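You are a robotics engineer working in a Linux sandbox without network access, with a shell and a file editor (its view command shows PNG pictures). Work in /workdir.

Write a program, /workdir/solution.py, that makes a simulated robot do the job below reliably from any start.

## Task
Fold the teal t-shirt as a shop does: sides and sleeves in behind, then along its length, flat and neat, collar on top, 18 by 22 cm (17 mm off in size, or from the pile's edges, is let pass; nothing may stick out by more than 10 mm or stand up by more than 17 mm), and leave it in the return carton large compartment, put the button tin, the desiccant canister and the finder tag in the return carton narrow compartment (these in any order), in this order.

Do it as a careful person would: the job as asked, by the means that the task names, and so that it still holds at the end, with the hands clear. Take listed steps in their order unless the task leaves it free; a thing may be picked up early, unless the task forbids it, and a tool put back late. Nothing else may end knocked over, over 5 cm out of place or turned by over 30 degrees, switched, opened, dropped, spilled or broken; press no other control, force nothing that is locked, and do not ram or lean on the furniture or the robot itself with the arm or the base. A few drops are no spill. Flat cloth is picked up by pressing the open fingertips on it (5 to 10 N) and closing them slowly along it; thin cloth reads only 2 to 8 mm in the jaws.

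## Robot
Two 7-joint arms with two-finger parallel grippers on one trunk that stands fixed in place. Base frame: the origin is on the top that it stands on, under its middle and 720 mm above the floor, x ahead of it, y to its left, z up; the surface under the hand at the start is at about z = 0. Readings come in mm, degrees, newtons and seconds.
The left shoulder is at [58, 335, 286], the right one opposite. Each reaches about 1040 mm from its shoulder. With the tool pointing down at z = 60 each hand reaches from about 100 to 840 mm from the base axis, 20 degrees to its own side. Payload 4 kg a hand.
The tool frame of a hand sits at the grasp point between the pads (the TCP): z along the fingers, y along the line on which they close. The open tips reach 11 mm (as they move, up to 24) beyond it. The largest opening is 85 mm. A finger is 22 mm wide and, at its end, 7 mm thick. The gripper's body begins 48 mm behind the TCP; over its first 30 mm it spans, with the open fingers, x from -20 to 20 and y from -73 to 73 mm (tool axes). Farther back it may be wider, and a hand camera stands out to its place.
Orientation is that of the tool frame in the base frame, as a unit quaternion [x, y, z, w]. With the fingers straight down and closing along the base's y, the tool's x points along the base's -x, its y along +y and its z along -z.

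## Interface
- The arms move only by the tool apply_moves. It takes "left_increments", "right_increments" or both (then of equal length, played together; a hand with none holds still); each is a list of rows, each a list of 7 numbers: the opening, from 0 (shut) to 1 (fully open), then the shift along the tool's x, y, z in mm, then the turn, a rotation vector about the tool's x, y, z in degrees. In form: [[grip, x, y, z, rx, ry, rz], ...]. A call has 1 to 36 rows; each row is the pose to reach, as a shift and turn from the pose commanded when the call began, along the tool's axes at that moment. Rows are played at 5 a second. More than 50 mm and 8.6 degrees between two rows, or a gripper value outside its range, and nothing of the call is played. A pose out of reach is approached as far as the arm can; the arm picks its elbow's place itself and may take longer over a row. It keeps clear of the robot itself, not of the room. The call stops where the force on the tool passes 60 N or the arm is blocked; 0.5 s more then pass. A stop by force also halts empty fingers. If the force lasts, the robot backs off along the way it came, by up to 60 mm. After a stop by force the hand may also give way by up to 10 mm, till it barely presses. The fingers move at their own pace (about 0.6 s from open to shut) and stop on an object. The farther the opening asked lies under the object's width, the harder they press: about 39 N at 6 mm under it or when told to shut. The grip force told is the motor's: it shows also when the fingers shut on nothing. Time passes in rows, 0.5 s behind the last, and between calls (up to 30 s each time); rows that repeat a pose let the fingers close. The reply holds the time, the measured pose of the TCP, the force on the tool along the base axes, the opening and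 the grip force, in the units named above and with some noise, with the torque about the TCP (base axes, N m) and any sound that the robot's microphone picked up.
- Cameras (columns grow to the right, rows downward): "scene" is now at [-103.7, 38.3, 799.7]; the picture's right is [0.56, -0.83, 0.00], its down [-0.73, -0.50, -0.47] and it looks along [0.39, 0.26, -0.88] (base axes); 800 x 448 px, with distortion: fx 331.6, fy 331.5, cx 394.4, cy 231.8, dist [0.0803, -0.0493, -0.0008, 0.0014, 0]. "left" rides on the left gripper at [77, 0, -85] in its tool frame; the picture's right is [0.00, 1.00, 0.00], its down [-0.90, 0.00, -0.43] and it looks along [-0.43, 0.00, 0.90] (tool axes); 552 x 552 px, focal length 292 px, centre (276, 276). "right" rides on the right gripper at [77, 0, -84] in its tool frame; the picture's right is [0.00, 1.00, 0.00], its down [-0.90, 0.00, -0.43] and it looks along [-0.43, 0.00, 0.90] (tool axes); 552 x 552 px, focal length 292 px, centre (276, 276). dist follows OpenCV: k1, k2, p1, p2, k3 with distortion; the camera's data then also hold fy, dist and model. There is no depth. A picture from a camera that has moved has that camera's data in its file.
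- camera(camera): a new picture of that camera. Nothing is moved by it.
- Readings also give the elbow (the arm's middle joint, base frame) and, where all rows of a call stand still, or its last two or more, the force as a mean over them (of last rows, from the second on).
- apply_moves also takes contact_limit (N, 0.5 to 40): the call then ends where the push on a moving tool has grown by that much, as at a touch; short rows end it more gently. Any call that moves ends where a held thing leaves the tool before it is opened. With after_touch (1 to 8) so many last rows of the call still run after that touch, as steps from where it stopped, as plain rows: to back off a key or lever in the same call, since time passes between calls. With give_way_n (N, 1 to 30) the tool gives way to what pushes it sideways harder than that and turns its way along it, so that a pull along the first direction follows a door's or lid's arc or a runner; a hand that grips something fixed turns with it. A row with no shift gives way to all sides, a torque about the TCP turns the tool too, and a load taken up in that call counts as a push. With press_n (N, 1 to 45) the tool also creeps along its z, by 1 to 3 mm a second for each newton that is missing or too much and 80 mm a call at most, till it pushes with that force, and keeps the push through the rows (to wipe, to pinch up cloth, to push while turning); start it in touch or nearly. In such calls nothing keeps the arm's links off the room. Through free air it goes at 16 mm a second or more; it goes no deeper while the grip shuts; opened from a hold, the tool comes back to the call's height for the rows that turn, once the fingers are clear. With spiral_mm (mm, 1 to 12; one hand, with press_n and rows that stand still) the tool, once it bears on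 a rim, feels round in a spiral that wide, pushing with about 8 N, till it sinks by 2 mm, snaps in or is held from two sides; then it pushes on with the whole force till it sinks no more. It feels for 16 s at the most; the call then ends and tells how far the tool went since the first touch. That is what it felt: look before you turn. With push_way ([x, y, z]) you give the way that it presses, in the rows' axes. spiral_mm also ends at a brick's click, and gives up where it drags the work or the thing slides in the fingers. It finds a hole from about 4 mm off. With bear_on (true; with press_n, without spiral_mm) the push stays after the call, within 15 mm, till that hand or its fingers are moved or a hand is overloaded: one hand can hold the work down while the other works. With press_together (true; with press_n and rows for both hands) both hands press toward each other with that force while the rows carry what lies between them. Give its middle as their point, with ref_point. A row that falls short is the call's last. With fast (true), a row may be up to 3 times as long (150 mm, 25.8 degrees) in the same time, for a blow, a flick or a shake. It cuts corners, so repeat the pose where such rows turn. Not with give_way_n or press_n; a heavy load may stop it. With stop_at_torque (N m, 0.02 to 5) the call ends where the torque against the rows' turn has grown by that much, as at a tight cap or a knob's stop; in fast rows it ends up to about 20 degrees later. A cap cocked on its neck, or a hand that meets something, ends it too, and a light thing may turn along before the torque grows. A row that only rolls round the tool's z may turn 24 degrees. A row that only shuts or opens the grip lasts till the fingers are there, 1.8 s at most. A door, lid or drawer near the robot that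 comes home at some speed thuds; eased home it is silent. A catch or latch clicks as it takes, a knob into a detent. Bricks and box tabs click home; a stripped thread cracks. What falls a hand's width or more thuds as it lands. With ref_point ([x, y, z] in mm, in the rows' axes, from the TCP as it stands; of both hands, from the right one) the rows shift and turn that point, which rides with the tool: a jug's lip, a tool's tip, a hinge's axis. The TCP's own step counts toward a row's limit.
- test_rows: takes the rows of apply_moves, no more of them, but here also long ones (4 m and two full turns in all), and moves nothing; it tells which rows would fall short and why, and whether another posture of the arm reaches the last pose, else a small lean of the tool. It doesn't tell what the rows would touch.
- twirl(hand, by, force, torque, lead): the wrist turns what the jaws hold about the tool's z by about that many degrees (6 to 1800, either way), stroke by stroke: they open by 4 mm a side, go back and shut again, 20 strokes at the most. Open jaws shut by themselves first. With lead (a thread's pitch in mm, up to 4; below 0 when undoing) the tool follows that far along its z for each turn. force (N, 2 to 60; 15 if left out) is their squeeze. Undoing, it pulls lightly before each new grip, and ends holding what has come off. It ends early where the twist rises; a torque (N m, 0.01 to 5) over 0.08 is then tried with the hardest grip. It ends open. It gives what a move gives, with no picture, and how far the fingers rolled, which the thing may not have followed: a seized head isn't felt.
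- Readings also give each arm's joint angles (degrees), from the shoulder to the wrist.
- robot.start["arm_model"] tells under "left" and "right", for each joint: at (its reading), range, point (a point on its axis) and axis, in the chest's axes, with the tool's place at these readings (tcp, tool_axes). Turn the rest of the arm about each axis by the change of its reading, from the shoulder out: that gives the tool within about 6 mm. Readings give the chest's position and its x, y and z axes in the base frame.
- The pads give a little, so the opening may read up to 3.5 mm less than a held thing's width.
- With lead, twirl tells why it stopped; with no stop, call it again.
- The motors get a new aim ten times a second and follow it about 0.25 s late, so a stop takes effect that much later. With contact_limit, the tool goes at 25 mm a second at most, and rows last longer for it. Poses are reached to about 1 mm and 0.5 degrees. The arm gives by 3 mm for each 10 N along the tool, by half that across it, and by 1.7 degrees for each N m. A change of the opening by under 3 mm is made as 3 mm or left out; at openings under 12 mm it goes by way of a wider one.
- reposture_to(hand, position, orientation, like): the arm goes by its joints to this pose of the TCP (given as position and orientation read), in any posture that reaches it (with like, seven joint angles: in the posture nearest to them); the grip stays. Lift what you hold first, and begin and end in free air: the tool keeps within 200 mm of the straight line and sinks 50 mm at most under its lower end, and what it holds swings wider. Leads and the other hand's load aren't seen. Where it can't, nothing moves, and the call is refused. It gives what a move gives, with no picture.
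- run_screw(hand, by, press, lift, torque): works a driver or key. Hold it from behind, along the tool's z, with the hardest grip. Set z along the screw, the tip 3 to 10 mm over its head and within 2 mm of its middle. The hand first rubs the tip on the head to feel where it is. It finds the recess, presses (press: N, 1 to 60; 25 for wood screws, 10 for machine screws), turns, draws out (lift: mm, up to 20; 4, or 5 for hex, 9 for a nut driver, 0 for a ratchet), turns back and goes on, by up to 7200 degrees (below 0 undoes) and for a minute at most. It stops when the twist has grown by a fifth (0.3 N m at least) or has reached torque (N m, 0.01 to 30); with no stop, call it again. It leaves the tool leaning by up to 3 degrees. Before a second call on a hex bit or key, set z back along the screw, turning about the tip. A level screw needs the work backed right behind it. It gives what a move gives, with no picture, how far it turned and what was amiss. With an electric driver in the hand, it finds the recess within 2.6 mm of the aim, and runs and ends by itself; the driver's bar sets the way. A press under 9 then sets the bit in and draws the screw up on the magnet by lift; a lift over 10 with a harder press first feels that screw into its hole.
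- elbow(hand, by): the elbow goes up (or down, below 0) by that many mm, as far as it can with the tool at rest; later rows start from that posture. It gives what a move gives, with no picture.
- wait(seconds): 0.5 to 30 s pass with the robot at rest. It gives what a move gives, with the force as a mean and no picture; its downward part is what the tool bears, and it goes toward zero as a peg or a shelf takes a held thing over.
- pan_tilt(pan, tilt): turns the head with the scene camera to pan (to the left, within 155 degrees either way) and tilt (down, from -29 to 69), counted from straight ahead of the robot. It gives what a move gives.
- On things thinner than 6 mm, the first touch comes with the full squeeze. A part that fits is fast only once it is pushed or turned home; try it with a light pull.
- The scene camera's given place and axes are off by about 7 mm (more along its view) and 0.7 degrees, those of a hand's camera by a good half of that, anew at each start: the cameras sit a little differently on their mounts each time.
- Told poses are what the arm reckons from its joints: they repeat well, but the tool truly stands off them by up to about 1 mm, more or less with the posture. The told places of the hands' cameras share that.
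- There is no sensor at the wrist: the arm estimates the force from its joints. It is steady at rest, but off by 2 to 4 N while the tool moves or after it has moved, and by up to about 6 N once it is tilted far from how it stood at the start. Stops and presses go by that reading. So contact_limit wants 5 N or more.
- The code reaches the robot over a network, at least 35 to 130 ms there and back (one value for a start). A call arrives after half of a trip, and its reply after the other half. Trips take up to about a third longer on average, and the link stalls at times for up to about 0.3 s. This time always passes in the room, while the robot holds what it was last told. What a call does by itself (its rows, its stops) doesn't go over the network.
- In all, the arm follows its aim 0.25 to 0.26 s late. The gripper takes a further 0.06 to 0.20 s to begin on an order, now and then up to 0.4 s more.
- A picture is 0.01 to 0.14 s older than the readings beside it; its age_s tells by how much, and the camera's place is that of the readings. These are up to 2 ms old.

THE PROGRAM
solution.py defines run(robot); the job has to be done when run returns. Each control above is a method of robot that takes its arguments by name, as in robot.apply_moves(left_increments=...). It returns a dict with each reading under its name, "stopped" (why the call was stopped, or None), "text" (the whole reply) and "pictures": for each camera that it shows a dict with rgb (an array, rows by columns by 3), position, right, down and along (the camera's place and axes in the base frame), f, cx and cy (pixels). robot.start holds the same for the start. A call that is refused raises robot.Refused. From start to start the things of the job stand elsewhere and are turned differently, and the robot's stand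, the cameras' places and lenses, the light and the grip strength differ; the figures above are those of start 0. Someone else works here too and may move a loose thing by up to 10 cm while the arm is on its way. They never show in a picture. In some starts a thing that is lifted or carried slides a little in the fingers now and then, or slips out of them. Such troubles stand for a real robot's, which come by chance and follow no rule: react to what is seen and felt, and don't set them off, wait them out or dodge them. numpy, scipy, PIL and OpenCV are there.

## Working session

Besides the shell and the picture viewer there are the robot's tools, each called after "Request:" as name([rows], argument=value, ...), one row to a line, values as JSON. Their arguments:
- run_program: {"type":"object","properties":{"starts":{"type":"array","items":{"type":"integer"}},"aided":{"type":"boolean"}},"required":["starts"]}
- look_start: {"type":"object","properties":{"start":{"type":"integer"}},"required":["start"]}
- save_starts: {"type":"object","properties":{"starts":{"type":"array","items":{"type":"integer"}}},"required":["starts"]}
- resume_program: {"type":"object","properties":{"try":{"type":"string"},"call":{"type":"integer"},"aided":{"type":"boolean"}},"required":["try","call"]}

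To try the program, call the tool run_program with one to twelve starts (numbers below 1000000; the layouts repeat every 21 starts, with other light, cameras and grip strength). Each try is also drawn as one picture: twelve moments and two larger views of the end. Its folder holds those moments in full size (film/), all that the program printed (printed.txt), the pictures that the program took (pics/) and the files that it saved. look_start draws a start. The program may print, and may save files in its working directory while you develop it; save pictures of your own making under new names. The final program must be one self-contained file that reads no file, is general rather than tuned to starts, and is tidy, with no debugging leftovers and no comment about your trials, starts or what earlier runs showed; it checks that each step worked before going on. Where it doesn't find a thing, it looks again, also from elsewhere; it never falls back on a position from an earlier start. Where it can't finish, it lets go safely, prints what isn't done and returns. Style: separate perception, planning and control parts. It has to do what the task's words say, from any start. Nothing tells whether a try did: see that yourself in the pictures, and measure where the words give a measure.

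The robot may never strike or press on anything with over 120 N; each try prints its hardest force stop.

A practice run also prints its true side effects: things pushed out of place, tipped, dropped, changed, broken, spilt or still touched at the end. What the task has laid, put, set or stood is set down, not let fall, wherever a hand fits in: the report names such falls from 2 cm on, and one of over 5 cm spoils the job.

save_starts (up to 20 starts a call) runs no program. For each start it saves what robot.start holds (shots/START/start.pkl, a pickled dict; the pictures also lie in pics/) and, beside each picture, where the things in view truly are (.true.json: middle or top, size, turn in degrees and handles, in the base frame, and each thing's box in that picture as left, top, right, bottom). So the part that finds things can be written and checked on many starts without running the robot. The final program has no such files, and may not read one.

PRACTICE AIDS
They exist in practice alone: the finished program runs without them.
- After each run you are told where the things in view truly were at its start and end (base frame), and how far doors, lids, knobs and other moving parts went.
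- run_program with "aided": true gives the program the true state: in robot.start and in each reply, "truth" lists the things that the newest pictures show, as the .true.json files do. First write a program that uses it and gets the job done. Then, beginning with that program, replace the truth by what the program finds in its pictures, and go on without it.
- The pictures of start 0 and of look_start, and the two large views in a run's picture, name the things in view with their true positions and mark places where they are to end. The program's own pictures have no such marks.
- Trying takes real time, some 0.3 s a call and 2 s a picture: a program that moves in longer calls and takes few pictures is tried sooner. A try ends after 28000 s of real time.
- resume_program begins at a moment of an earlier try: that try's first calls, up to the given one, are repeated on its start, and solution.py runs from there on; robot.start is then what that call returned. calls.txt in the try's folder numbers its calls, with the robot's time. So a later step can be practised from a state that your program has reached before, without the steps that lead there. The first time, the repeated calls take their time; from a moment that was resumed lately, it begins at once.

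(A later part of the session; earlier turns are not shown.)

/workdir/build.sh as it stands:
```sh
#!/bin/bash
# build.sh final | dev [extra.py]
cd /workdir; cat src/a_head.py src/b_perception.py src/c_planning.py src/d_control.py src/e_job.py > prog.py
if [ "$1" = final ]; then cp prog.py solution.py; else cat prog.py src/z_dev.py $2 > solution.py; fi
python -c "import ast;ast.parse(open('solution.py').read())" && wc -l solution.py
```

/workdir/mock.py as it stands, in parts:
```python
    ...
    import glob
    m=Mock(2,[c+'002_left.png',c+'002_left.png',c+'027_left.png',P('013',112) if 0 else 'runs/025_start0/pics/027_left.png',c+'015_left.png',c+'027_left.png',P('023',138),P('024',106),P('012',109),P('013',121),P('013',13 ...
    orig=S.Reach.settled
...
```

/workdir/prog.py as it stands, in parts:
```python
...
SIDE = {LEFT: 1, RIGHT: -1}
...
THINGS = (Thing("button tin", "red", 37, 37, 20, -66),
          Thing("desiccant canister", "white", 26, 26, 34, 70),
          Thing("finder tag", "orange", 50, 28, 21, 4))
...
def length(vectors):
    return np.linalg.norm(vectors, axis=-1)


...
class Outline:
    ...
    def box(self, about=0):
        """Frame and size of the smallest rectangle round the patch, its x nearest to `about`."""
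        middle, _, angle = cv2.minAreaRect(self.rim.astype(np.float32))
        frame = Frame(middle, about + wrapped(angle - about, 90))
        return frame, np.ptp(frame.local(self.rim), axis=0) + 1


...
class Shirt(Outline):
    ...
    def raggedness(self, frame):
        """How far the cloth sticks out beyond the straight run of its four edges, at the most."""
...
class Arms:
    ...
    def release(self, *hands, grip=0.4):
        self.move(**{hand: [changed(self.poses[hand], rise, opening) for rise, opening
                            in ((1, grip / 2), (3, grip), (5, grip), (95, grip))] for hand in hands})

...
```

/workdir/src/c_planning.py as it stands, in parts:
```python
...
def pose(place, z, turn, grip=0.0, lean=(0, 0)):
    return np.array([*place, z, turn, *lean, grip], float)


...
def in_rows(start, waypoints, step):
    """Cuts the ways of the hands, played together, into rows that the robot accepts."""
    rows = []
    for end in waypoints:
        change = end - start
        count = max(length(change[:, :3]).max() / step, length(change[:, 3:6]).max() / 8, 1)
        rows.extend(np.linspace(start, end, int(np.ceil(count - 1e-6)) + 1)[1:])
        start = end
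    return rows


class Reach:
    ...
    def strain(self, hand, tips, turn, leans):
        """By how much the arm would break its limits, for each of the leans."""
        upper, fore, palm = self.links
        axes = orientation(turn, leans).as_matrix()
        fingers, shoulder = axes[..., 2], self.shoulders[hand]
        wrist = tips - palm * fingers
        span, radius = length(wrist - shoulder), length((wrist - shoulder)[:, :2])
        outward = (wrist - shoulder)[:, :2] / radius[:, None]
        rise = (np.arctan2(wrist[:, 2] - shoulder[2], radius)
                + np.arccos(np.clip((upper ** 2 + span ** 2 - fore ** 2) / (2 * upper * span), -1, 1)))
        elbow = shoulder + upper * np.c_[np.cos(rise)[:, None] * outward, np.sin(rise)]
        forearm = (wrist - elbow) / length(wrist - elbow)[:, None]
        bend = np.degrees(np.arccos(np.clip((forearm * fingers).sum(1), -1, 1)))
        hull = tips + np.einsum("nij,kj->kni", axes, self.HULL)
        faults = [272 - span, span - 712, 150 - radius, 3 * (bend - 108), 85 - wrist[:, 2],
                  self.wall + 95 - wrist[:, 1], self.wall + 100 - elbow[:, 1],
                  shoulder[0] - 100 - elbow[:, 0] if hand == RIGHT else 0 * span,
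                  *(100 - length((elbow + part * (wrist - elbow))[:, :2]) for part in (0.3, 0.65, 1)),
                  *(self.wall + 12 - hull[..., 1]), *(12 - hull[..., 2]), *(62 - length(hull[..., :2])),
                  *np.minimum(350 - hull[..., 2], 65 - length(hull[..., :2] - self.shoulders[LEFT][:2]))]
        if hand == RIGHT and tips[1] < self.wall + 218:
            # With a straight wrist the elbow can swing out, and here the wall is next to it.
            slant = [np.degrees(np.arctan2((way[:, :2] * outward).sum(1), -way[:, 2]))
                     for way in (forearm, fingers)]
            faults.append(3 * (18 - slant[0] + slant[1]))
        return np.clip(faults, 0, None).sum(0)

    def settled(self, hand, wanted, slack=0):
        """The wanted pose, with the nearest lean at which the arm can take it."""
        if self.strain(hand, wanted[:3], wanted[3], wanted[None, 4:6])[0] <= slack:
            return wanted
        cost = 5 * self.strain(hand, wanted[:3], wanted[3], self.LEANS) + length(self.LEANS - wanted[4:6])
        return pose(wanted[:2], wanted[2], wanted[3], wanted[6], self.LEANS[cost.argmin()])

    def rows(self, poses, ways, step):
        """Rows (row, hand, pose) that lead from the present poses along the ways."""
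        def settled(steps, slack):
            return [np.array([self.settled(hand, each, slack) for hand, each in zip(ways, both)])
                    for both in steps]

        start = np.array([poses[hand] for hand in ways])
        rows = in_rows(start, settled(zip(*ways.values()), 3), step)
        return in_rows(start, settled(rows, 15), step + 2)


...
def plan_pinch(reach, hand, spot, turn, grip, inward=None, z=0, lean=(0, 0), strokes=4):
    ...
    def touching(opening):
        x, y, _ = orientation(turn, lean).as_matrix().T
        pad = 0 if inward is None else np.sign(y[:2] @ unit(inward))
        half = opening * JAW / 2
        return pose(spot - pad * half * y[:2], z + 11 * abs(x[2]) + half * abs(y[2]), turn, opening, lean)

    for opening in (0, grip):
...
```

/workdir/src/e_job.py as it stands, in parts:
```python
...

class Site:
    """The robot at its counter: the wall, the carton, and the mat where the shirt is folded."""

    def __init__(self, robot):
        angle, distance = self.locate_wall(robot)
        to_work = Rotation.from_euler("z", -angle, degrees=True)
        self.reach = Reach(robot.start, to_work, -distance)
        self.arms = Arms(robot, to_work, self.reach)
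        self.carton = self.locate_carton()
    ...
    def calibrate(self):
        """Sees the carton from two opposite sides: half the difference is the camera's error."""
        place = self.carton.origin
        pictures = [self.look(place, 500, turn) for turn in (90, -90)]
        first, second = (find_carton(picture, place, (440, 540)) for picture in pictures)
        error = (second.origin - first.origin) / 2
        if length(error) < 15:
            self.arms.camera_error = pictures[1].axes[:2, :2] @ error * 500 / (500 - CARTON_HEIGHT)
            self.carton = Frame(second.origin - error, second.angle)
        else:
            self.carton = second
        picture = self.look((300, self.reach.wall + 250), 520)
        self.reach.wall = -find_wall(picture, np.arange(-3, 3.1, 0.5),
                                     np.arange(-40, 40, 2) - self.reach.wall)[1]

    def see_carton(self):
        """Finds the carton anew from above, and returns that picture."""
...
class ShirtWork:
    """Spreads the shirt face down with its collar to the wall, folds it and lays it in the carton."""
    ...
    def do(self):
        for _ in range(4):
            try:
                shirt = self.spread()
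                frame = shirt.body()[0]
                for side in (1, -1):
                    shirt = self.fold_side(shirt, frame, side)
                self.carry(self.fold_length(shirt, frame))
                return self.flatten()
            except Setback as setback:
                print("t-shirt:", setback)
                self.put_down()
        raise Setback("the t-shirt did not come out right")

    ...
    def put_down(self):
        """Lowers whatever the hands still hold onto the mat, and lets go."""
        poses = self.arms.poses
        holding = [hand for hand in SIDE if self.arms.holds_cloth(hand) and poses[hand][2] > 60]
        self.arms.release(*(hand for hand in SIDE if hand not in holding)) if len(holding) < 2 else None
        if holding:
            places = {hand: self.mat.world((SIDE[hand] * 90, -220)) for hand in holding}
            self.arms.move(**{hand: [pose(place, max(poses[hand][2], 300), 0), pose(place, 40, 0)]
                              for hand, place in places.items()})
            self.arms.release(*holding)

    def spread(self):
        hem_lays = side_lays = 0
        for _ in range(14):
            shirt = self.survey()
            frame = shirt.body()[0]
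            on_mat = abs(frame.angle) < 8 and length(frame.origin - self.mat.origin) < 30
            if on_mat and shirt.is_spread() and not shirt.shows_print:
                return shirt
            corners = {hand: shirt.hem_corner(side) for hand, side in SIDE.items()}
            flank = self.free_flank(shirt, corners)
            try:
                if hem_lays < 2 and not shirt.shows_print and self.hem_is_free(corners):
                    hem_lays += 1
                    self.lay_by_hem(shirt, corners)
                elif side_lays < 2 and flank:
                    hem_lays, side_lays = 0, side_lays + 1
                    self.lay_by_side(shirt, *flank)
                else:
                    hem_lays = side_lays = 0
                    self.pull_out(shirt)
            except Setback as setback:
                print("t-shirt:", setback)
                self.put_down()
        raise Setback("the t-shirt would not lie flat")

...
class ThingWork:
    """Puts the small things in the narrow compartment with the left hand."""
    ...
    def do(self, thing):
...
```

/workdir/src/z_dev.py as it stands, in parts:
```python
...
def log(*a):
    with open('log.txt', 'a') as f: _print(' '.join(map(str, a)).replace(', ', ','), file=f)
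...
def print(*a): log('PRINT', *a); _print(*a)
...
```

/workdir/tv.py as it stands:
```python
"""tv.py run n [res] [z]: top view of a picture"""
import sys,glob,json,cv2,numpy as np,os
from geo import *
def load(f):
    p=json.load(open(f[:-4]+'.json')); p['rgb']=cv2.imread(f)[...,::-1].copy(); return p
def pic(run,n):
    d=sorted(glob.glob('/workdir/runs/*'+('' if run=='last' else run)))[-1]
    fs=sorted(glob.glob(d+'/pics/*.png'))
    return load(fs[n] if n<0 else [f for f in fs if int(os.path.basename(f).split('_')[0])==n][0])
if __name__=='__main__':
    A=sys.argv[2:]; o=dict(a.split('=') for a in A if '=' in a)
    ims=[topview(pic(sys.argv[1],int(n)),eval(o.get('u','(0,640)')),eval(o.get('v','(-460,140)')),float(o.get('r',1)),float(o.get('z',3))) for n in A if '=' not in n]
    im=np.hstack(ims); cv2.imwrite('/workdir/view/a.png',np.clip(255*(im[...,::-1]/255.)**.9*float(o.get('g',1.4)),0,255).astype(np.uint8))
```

```bash
cd /workdir && sed -i 's/self.reach.wall + 250), 520)/self.reach.wall + 220), 520)/' src/e_job.py && sed -i "s#c+'002_left.png',c+'002_left.png',c+'027_left.png'#c+'002_left.png',c+'002_left.png',c+'002_left.png'#" mock.py && ./build.sh dev; python mock.py; cut -c1-150 log.txt | grep -v -E '^ *\[.*left$|NOTE $'; rm -f joints.txt
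```

```text
1051 solution.py
t-shirt: the t-shirt is not in view
t-shirt: pile of 190 by 223 mm, 6 mm sticks out
t-shirt: pile of 189 by 213 mm, 8 mm sticks out
done
3.6503794193267822
     start
[1 0 t=0.0] aim_head<locate_carton pan_tilt L[698,407,232] t135 l[0,0] w85.1 F[0,0,0] | R[302,-225,249] t135 l[0,0] w85.1 F[0,0,0] 
     [2] scene
[3 0 t=3.5] look<calibrate 14 L[656,-80,378] t90 l[0,10] w2.0 F[0,0,0] | R[60,-324,200] t30 l[0,0] w85.0 F[0,0,0] 
[5 0 t=8.8] look<calibrate 23 L[656,34,378] t-90 l[0,-10] w2.0 F[0,0,0] | R[60,-324,200] t30 l[0,0] w85.0 F[0,0,0] 
[7 1 t=11.3] look<calibrate 9 L[300,-165,398] t-90 l[0,-10] w2.0 F[0,0,0] | R[60,-324,200] t30 l[0,0] w85.0 F[0,0,0] 
[9 1 t=12.4] look<survey 2 L[305,-95,458] t-90 l[0,-10] w2.0 F[0,0,0] | R[60,-320,200] t30 l[0,0] w85.0 F[0,0,0] 
[11 1 t=15.5] pull_out<spread 12 L[635,128,360] t-0 l[0,0] w2.0 F[0,0,0] | R[60,-320,200] t30 l[0,0] w85.0 F[0,0,0] 
[12 1 t=18.0] pinch<pull_out 9 L[635,128,360] t-0 l[0,0] w2.0 F[0,0,0] | R[129,-129,120] t-29 l[0,0] w51.0 F[0,0,0] 
[13 1 t=19.5] pinch<pull_out 4 L[635,128,360] t-0 l[0,0] w2.0 F[0,0,0] | R[129,-129,0] t-29 l[0,0] w51.0 F[0,0,0] 
[14 1 t=21.0] pinch<pull_out 4 L[635,128,360] t-0 l[0,0] w2.0 F[0,0,0] | R[129,-129,0] t-29 l[0,0] w2.0 F[0,0,0] 
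[15 1 t=25.9] draw<pull_out 21 L[635,128,360] t-0 l[0,0] w2.0 F[0,0,0] | R[500,-42,560] t-62 l[42,18] w2.0 F[0,0,0] 
[16 1 t=30.2] draw<pull_out 18 L[575,68,380] t-90 l[0,0] w2.0 F[0,0,0] | R[80,-302,66] t-60 l[0,0] w2.0 F[0,0,0] 
[17 1 t=31.9] pull_out<spread 5 L[410,-45,358] t-90 l[0,-10] w2.0 F[0,0,0] | R[80,-302,66] t-60 l[0,0] w2.0 F[0,0,0] 
[19 1 t=34.6] pinch<pull_out 10 L[391,-55,120] t-25 l[0,0] w32.3 F[0,0,0] | R[80,-302,66] t-60 l[0,0] w2.0 F[0,0,0] 
[20 1 t=36.1] pinch<pull_out 4 L[391,-55,0] t-25 l[0,0] w32.3 F[0,0,0] | R[80,-302,66] t-60 l[0,0] w2.0 F[0,0,0] 
[21 1 t=37.6] pinch<pull_out 4 L[384,-69,0] t-25 l[0,0] w2.0 F[0,0,0] | R[80,-302,66] t-60 l[0,0] w2.0 F[0,0,0] 
[22 1 t=41.7] draw<pull_out 17 L[600,-353,350] t-25 l[6,-6] w2.0 F[0,0,0] | R[189,-338,350] t-60 l[0,-6] w2.0 F[0,0,0] 
[23 1 t=44.8] draw<pull_out 12 L[520,-12,11] t-25 l[0,0] w2.0 F[0,0,0] | R[123,-118,20] t-60 l[0,0] w2.0 F[0,0,0] 
[24 1 t=46.5] release<pull_out 5 L[520,-12,106] t-25 l[0,0] w42.5 F[0,0,0] | R[123,-118,115] t-60 l[0,0] w42.5 F[0,0,0] 
[25 1 t=49.6] look<survey 12 L[305,-95,458] t-90 l[0,-10] w2.0 F[0,0,0] | R[60,-320,200] t30 l[0,0] w42.5 F[0,0,0] 
[27 1 t=52.7] pinch<lay_by_side 12 L[544,-37,120] t-110 l[0,0] w35.699999999999996 F[0,0,0] | R[517,-334,120] t70 l[3,0] w35.699999999999996 F[0,0,0] 
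[28 1 t=54.2] pinch<lay_by_side 4 L[544,-37,0] t-110 l[0,0] w35.699999999999996 F[0,0,0] | R[517,-334,0] t70 l[0,0] w35.699999999999996 F[0,0,0] 
[29 1 t=55.7] pinch<lay_by_side 4 L[527,-31,0] t-110 l[0,0] w2.0 F[0,0,0] | R[500,-328,0] t70 l[0,0] w2.0 F[0,0,0] 
[30 1 t=60.0] draw<lay_by_side 18 L[455,9,452] t-90 l[0,0] w2.0 F[0,0,0] | R[455,-280,528] t90 l[33,0] w2.0 F[0,0,0] 
     [31] scene
PRINT t-shirt: the t-shirt is not in view
[32 1 t=65.3] put_down<spread 23 L[395,-162,40] t-0 l[0,0] w2.0 F[0,0,0] | R[215,-162,40] t-0 l[0,0] w2.0 F[0,0,0] 
[33 1 t=67.0] release<put_down 5 L[395,-162,135] t-0 l[0,0] w34.0 F[0,0,0] | R[215,-162,135] t-0 l[0,0] w34.0 F[0,0,0] 
[34 1 t=70.1] look<survey 12 L[305,-95,458] t-90 l[0,-10] w2.0 F[0,0,0] | R[60,-320,200] t30 l[0,0] w34.0 F[0,0,0] 
[36 2 t=73.4] pinch<lay_by_hem 13 L[452,44,122] t-2 l[-6,3] w38.25 F[0,0,0] | R[188,70,121] t-8 l[-9,0] w38.25 F[0,0,0] 
[37 2 t=74.9] pinch<lay_by_hem 4 L[452,44,2] t-2 l[-6,3] w38.25 F[0,0,0] | R[188,70,1] t-8 l[-6,0] w38.25 F[0,0,0] 
[38 2 t=76.4] pinch<lay_by_hem 4 L[451,25,1] t-2 l[-6,3] w2.0 F[0,0,0] | R[185,51,1] t-8 l[-6,0] w2.0 F[0,0,0] 
[39 2 t=80.5] draw<lay_by_hem 17 L[450,-392,450] t-0 l[0,-35] w2.0 F[0,0,0] | R[160,-392,450] t0 l[0,-35] w2.0 F[0,0,0] 
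[40 2 t=84.4] draw<lay_by_hem 16 L[450,41,5] t0 l[-6,3] w2.0 F[0,0,0] | R[160,41,5] t0 l[-6,0] w2.0 F[0,0,0] 
[41 2 t=86.1] release<lay_by_hem 5 L[450,41,100] t0 l[-6,3] w42.5 F[0,0,0] | R[160,41,100] t0 l[-9,0] w42.5 F[0,0,0] 
[42 2 t=89.2] look<survey 12 L[305,-95,458] t-90 l[0,-10] w2.0 F[0,0,0] | R[60,-320,200] t30 l[0,0] w42.5 F[0,0,0] 
[44 2 t=92.3] pinch<fold_side 12 L[460,29,123] t-92 l[-6,3] w38.25 F[0,0,0] | R[543,-276,122] t88 l[9,0] w38.25 F[0,0,0] 
[45 2 t=93.8] pinch<fold_side 4 L[460,29,3] t-92 l[-6,3] w38.25 F[0,0,0] | R[543,-276,2] t88 l[6,0] w38.25 F[0,0,0] 
[46 2 t=95.3] pinch<fold_side 4 L[441,30,1] t-92 l[-6,3] w2.0 F[0,0,0] | R[524,-275,0] t88 l[6,0] w2.0 F[0,0,0] 
[47 2 t=99.4] draw<fold_side 17 L[344,33,10] t-87 l[27,18] w2.0 F[0,0,0] | R[241,-265,10] t88 l[6,0] w2.0 F[0,0,0] 
[48 2 t=101.1] release<fold_side 5 L[344,33,105] t-87 l[27,18] w29.749999999999996 F[0,0,0] | R[241,-265,105] t88 l[6,0] w29.749999999999996 F[0,0,0] 
[49 2 t=103.4] look<survey 8 L[305,-95,458] t-90 l[0,-10] w2.0 F[0,0,0] | R[60,-320,200] t30 l[0,0] w29.749999999999996 F[0,0,0] 
[51 2 t=106.1] pinch<fold_side 10 L[144,40,124] t-91 l[6,12] w38.25 F[0,0,0] | R[104,-261,121] t88 l[-3,0] w38.25 F[0,0,0] 
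[52 2 t=107.6] pinch<fold_side 4 L[144,40,4] t-91 l[6,12] w38.25 F[0,0,0] | R[104,-261,1] t88 l[-3,0] w38.25 F[0,0,0] 
[53 2 t=109.1] pinch<fold_side 4 L[163,39,2] t-91 l[6,12] w2.0 F[0,0,0] | R[123,-261,0] t88 l[-3,0] w2.0 F[0,0,0] 
[54 2 t=112.2] draw<fold_side 12 L[263,36,10] t-95 l[-30,12] w2.0 F[0,0,0] | R[282,-267,10] t88 l[-25,1] w2.0 F[0,0,0] 
[55 2 t=113.9] release<fold_side 5 L[263,36,105] t-95 l[-30,12] w29.749999999999996 F[0,0,0] | R[282,-267,105] t88 l[-25,1] w29.749999999999996 F[0,0,
[56 2 t=116.2] look<survey 8 L[305,-95,458] t-90 l[0,-10] w2.0 F[0,0,0] | R[60,-320,200] t30 l[0,0] w29.749999999999996 F[0,0,0] 
[58 2 t=119.5] pinch<fold_length 13 L[374,50,125] t-1 l[-21,3] w42.5 F[0,0,0] | R[250,56,123] t-2 l[6,3] w42.5 F[0,0,0] 
[59 2 t=121.0] pinch<fold_length 4 L[374,50,5] t-1 l[-21,3] w42.5 F[0,0,0] | R[250,56,3] t-2 l[9,3] w42.5 F[0,0,0] 
[60 2 t=122.5] pinch<fold_length 4 L[373,29,4] t-1 l[-21,3] w2.0 F[0,0,0] | R[249,35,2] t-2 l[9,3] w2.0 F[0,0,0] 
[61 2 t=127.0] draw<fold_length 19 L[361,-340,24] t-2 l[-15,1] w2.0 F[0,0,0] | R[237,-324,24] t-2 l[9,3] w2.0 F[0,0,0] 
[62 2 t=128.7] release<fold_length 5 L[361,-340,119] t-2 l[-15,1] w34.0 F[0,0,0] | R[237,-324,119] t-2 l[9,3] w34.0 F[0,0,0] 
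[63 2 t=131.8] look<survey 12 L[305,-195,328] t-90 l[0,-10] w2.0 F[0,0,0] | R[60,-320,200] t30 l[0,0] w34.0 F[0,0,0] 
PRINT t-shirt: pile of 190 by 223 mm,6 mm sticks out
[65 3 t=134.5] look<see_carton 10 L[683,44,358] t-90 l[0,-10] w2.0 F[0,0,0] | R[60,-320,200] t30 l[0,0] w34.0 F[0,0,0] 
[67 3 t=137.6] carry<<module> 12 L[409,-174,210] t-0 l[0,0] w2.0 F[0,0,0] | R[209,-169,180] t0 l[0,0] w2.0 F[0,0,0] 
[68 3 t=139.1] pinch<carry 4 L[365,-169,122] t-1 l[-8,0] w46.75000000000001 F[0,0,0] | R[253,-167,122] t-1 l[12,0] w46.75000000000001 F[0,0,0] 
[69 3 t=140.6] pinch<carry 4 L[365,-169,2] t-1 l[-8,0] w46.75000000000001 F[0,0,0] | R[253,-167,2] t-1 l[12,0] w46.75000000000001 F[0,0,0] 
[70 3 t=142.5] pinch<carry 6 L[365,-193,2] t-1 l[-8,0] w2.0 F[0,0,0] | R[253,-190,2] t-1 l[12,0] w2.0 F[0,0,0] 
[71 3 t=145.4] draw<carry 11 L[362,-293,280] t-1 l[-8,0] w2.0 F[0,0,0] | R[250,-290,280] t-1 l[12,0] w2.0 F[0,0,0] 
[72 3 t=149.1] draw<carry 15 L[739,54,280] t0 l[-8,0] w2.0 F[0,0,0] | R[627,54,280] t-5 l[39,12] w2.0 F[0,0,0] 
[73 3 t=152.4] draw<carry 13 L[739,-131,14] t0 l[-8,0] w2.0 F[0,0,0] | R[627,-131,14] t-1 l[21,3] w2.0 F[0,0,0] 
[74 3 t=154.1] release<carry 5 L[739,-131,109] t0 l[-8,0] w34.0 F[0,0,0] | R[627,-131,109] t-1 l[24,3] w34.0 F[0,0,0] 
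[75 3 t=157.4] look<flatten 13 L[683,14,298] t-90 l[0,-10] w2.0 F[0,0,0] | R[60,-320,200] t30 l[0,0] w34.0 F[0,0,0] 
[77 3 t=165.3] flatten<<module> 36 L[633,-22,12] t-88 l[0,0] w42.5 F[0,0,0] | R[60,-320,200] t30 l[0,0] w34.0 F[0,0,0] 
[78 3 t=167.6] flatten<<module> 8 L[680,-52,120] t-88 l[0,0] w42.5 F[0,0,0] | R[60,-320,200] t30 l[0,0] w34.0 F[0,0,0] 
[79 3 t=169.1] look<flatten 4 L[683,14,298] t-90 l[0,-10] w2.0 F[0,0,0] | R[60,-320,200] t30 l[0,0] w34.0 F[0,0,0] 
PRINT t-shirt: pile of 189 by 213 mm,8 mm sticks out
[81 3 t=170.2] look<see_carton 2 L[683,44,358] t-90 l[0,-10] w2.0 F[0,0,0] | R[60,-320,200] t30 l[0,0] w34.0 F[0,0,0] 
[83 3 t=171.7] look<search 4 L[613,194,348] t-90 l[0,-10] w2.0 F[0,0,0] | R[60,-320,200] t30 l[0,0] w34.0 F[0,0,0] 
[85 3 t=174.0] pick_up<<module> 8 L[583,210,78] t-45 l[0,0] w59.0 F[0,0,0] | R[60,-320,200] t30 l[0,0] w34.0 F[0,0,0] 
[87 3 t=174.9] pick_up<<module> 1 L[583,210,48] t-45 l[0,0] w59.0 F[0,0,0] | R[60,-320,200] t30 l[0,0] w34.0 F[0,0,0] 
[88 3 t=175.8] pick_up<<module> 1 L[583,210,8] t-45 l[0,0] w59.0 F[0,0,0] | R[60,-320,200] t30 l[0,0] w34.0 F[0,0,0] 
[89 3 t=177.1] pick_up<<module> 3 L[583,210,8] t-45 l[0,0] w2.0 F[0,0,0] | R[60,-320,200] t30 l[0,0] w34.0 F[0,0,0] 
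[90 3 t=178.2] pick_up<<module> 2 L[583,210,56] t-45 l[0,0] w2.0 F[0,0,0] | R[60,-320,200] t30 l[0,0] w34.0 F[0,0,0] 
[91 3 t=180.1] set_down<<module> 6 L[617,120,56] t-90 l[0,0] w2.0 F[0,0,0] | R[60,-320,200] t30 l[0,0] w34.0 F[0,0,0] 
[92 3 t=181.2] set_down<<module> 2 L[617,120,10] t-90 l[0,0] w2.0 F[0,0,0] | R[60,-320,200] t30 l[0,0] w34.0 F[0,0,0] 
[93 3 t=183.1] set_down<<module> 6 L[617,120,100] t-90 l[0,0] w13.000000000000002 F[0,0,0] | R[60,-320,200] t30 l[0,0] w34.0 F[0,0,0] 
[94 3 t=185.0] look<see_carton 6 L[683,44,358] t-90 l[0,-10] w2.0 F[0,0,0] | R[60,-320,200] t30 l[0,0] w34.0 F[0,0,0] 
[96 3 t=186.5] look<search 4 L[613,194,348] t-90 l[0,-10] w2.0 F[0,0,0] | R[60,-320,200] t30 l[0,0] w34.0 F[0,0,0] 
[98 3 t=189.0] pick_up<<module> 9 L[741,204,82] t-30 l[0,0] w48.0 F[0,0,0] | R[60,-320,200] t30 l[0,0] w34.0 F[0,0,0] 
[100 3 t=189.9] pick_up<<module> 1 L[740,204,52] t-30 l[0,0] w48.0 F[0,0,0] | R[60,-320,200] t30 l[0,0] w34.0 F[0,0,0] 
[101 3 t=190.8] pick_up<<module> 1 L[740,204,12] t-30 l[0,0] w48.0 F[0,0,0] | R[60,-320,200] t30 l[0,0] w34.0 F[0,0,0] 
[102 3 t=192.1] pick_up<<module> 3 L[740,204,12] t-30 l[0,0] w2.0 F[0,0,0] | R[60,-320,200] t30 l[0,0] w34.0 F[0,0,0] 
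[103 3 t=193.2] pick_up<<module> 2 L[740,204,60] t-30 l[0,0] w2.0 F[0,0,0] | R[60,-320,200] t30 l[0,0] w34.0 F[0,0,0] 
[104 3 t=195.5] set_down<<module> 8 L[753,120,60] t-90 l[0,0] w2.0 F[0,0,0] | R[60,-320,200] t30 l[0,0] w34.0 F[0,0,0] 
[105 3 t=196.6] set_down<<module> 2 L[753,120,14] t-90 l[0,0] w2.0 F[0,0,0] | R[60,-320,200] t30 l[0,0] w34.0 F[0,0,0] 
[106 3 t=198.5] set_down<<module> 6 L[753,120,104] t-90 l[0,0] w13.000000000000002 F[0,0,0] | R[60,-320,200] t30 l[0,0] w34.0 F[0,0,0] 
[107 3 t=200.4] look<see_carton 6 L[683,44,358] t-90 l[0,-10] w2.0 F[0,0,0] | R[60,-320,200] t30 l[0,0] w34.0 F[0,0,0] 
[109 3 t=201.9] look<search 4 L[613,194,348] t-90 l[0,-10] w2.0 F[0,0,0] | R[60,-320,200] t30 l[0,0] w34.0 F[0,0,0] 
[111 4 t=205.4] pick_up<<module> 14 L[793,216,78] t9 l[0,0] w72.0 F[0,0,0] | R[60,-320,200] t30 l[0,0] w34.0 F[0,0,0] 
[113 4 t=206.3] pick_up<<module> 1 L[793,216,48] t9 l[0,0] w72.0 F[0,0,0] | R[60,-320,200] t30 l[0,0] w34.0 F[0,0,0] 
[114 4 t=207.2] pick_up<<module> 1 L[793,216,8] t9 l[0,0] w72.0 F[0,0,0] | R[60,-320,200] t30 l[0,0] w34.0 F[0,0,0] 
[115 4 t=208.5] pick_up<<module> 3 L[793,216,8] t9 l[0,0] w2.0 F[0,0,0] | R[60,-320,200] t30 l[0,0] w34.0 F[0,0,0] 
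[116 4 t=209.6] pick_up<<module> 2 L[793,216,56] t9 l[0,0] w2.0 F[0,0,0] | R[60,-320,200] t30 l[0,0] w34.0 F[0,0,0] 
[117 4 t=212.5] set_down<<module> 11 L[687,120,56] t90 l[0,0] w2.0 F[0,0,0] | R[60,-320,200] t30 l[0,0] w34.0 F[0,0,0] 
[118 4 t=213.6] set_down<<module> 2 L[687,120,10] t90 l[0,0] w2.0 F[0,0,0] | R[60,-320,200] t30 l[0,0] w34.0 F[0,0,0] 
[119 4 t=215.5] set_down<<module> 6 L[687,120,100] t90 l[0,0] w13.000000000000002 F[0,0,0] | R[60,-320,200] t30 l[0,0] w34.0 F[0,0,0] 
[120 4 t=220.8] look<see_carton 23 L[683,44,358] t-90 l[0,-10] w2.0 F[0,0,0] | R[60,-320,200] t30 l[0,0] w34.0 F[0,0,0] 
PRINT done
```

```bash
cd /workdir && python - <<'E'
def sub(f,a,b,n=1):
    s=open(f).read(); assert a in s,(f,a); open(f,'w').write(s.replace(a,b))
P='src/c_planning.py'; J='src/e_job.py'
sub(P,'''        count = max(length(change[:, :3]).max() / step, length(change[:, 3:6]).max() / 8, 1)
''','''        travel = length(change[:, :3]) + 0.45 * length(change[:, 4:6]) + 27 * abs(change[:, 6])
        count = max(travel.max() / step, length(change[:, 3:6]).max() / 8, 1)
''')
sub(P,"settled(rows, 15), step + 2)","settled(rows, 15), step + 1)")
sub(P,'''                  *(100 - length((elbow + part * (wrist - elbow))[:, :2]) for part in (0.3, 0.65, 1)),
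''','''                  100 - length(wrist[:, :2]), 80 - length((elbow + wrist)[:, :2] / 2),
''')
sub(P,'''        return pose(spot - pad * half * y[:2], z + 11 * abs(x[2]) + half * abs(y[2]), turn, opening, lean)
''','''        outer_raised = np.clip(-pad * half * y[2], 0, 2)
        return pose(spot - pad * half * y[:2], z + 11 * abs(x[2]) + half * abs(y[2]) - outer_raised,
                    turn, opening, lean)
''')
sub(J,'''        self.arms.release(*(hand for hand in SIDE if hand not in holding)) if len(holding) < 2 else None
        if holding:
''','''        free = [hand for hand in SIDE if hand not in holding]
        if free:
            self.arms.release(*free)
        if holding:
''')
sub(J,"for _ in range(4):\n            try:\n                shirt = self.spread()","for _ in range(ROUNDS):\n            try:\n                shirt = self.spread()")
sub(J,"for _ in range(14):","for _ in range(SPREADING_STEPS):")
sub(J,"class Site:",'ROUNDS, SPREADING_STEPS = 4, 14\n\n\nclass Site:')
E
cat > x1.py <<'E'
ROUNDS, SPREADING_STEPS = 1, 6
def _cp(pile):
    frame, size = pile.box(); print(f"pile {size[0]:.0f}x{size[1]:.0f} rag {pile.raggedness(frame):.0f}")
ShirtWork.check_pile = staticmethod(_cp)
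def dev(robot):
    site = Site(robot); log('SITE wall', site.reach.wall, 'carton', site.carton.origin.round(1), round(site.carton.angle,1), 'err', site.arms.camera_error.round(1), 'frame', site.arms.to_work.as_rotvec(degrees=True)[2].round(1))
    try: ShirtWork(site).do()
    except Setback as e: print(e)
    for thing in THINGS:
        try: ThingWork(site).do(thing)
        except Setback as e: print(e)
    site.see_carton()
E
./build.sh dev x1.py; python mock.py; grep -c . log.txt; grep STRAIN log.txt; rm -f joints.txt log.txt
```

```text
1071 solution.py
t-shirt: the t-shirt is not in view
pile 190x223 rag 6
pile 189x213 rag 8
3.6927947998046875
220
```

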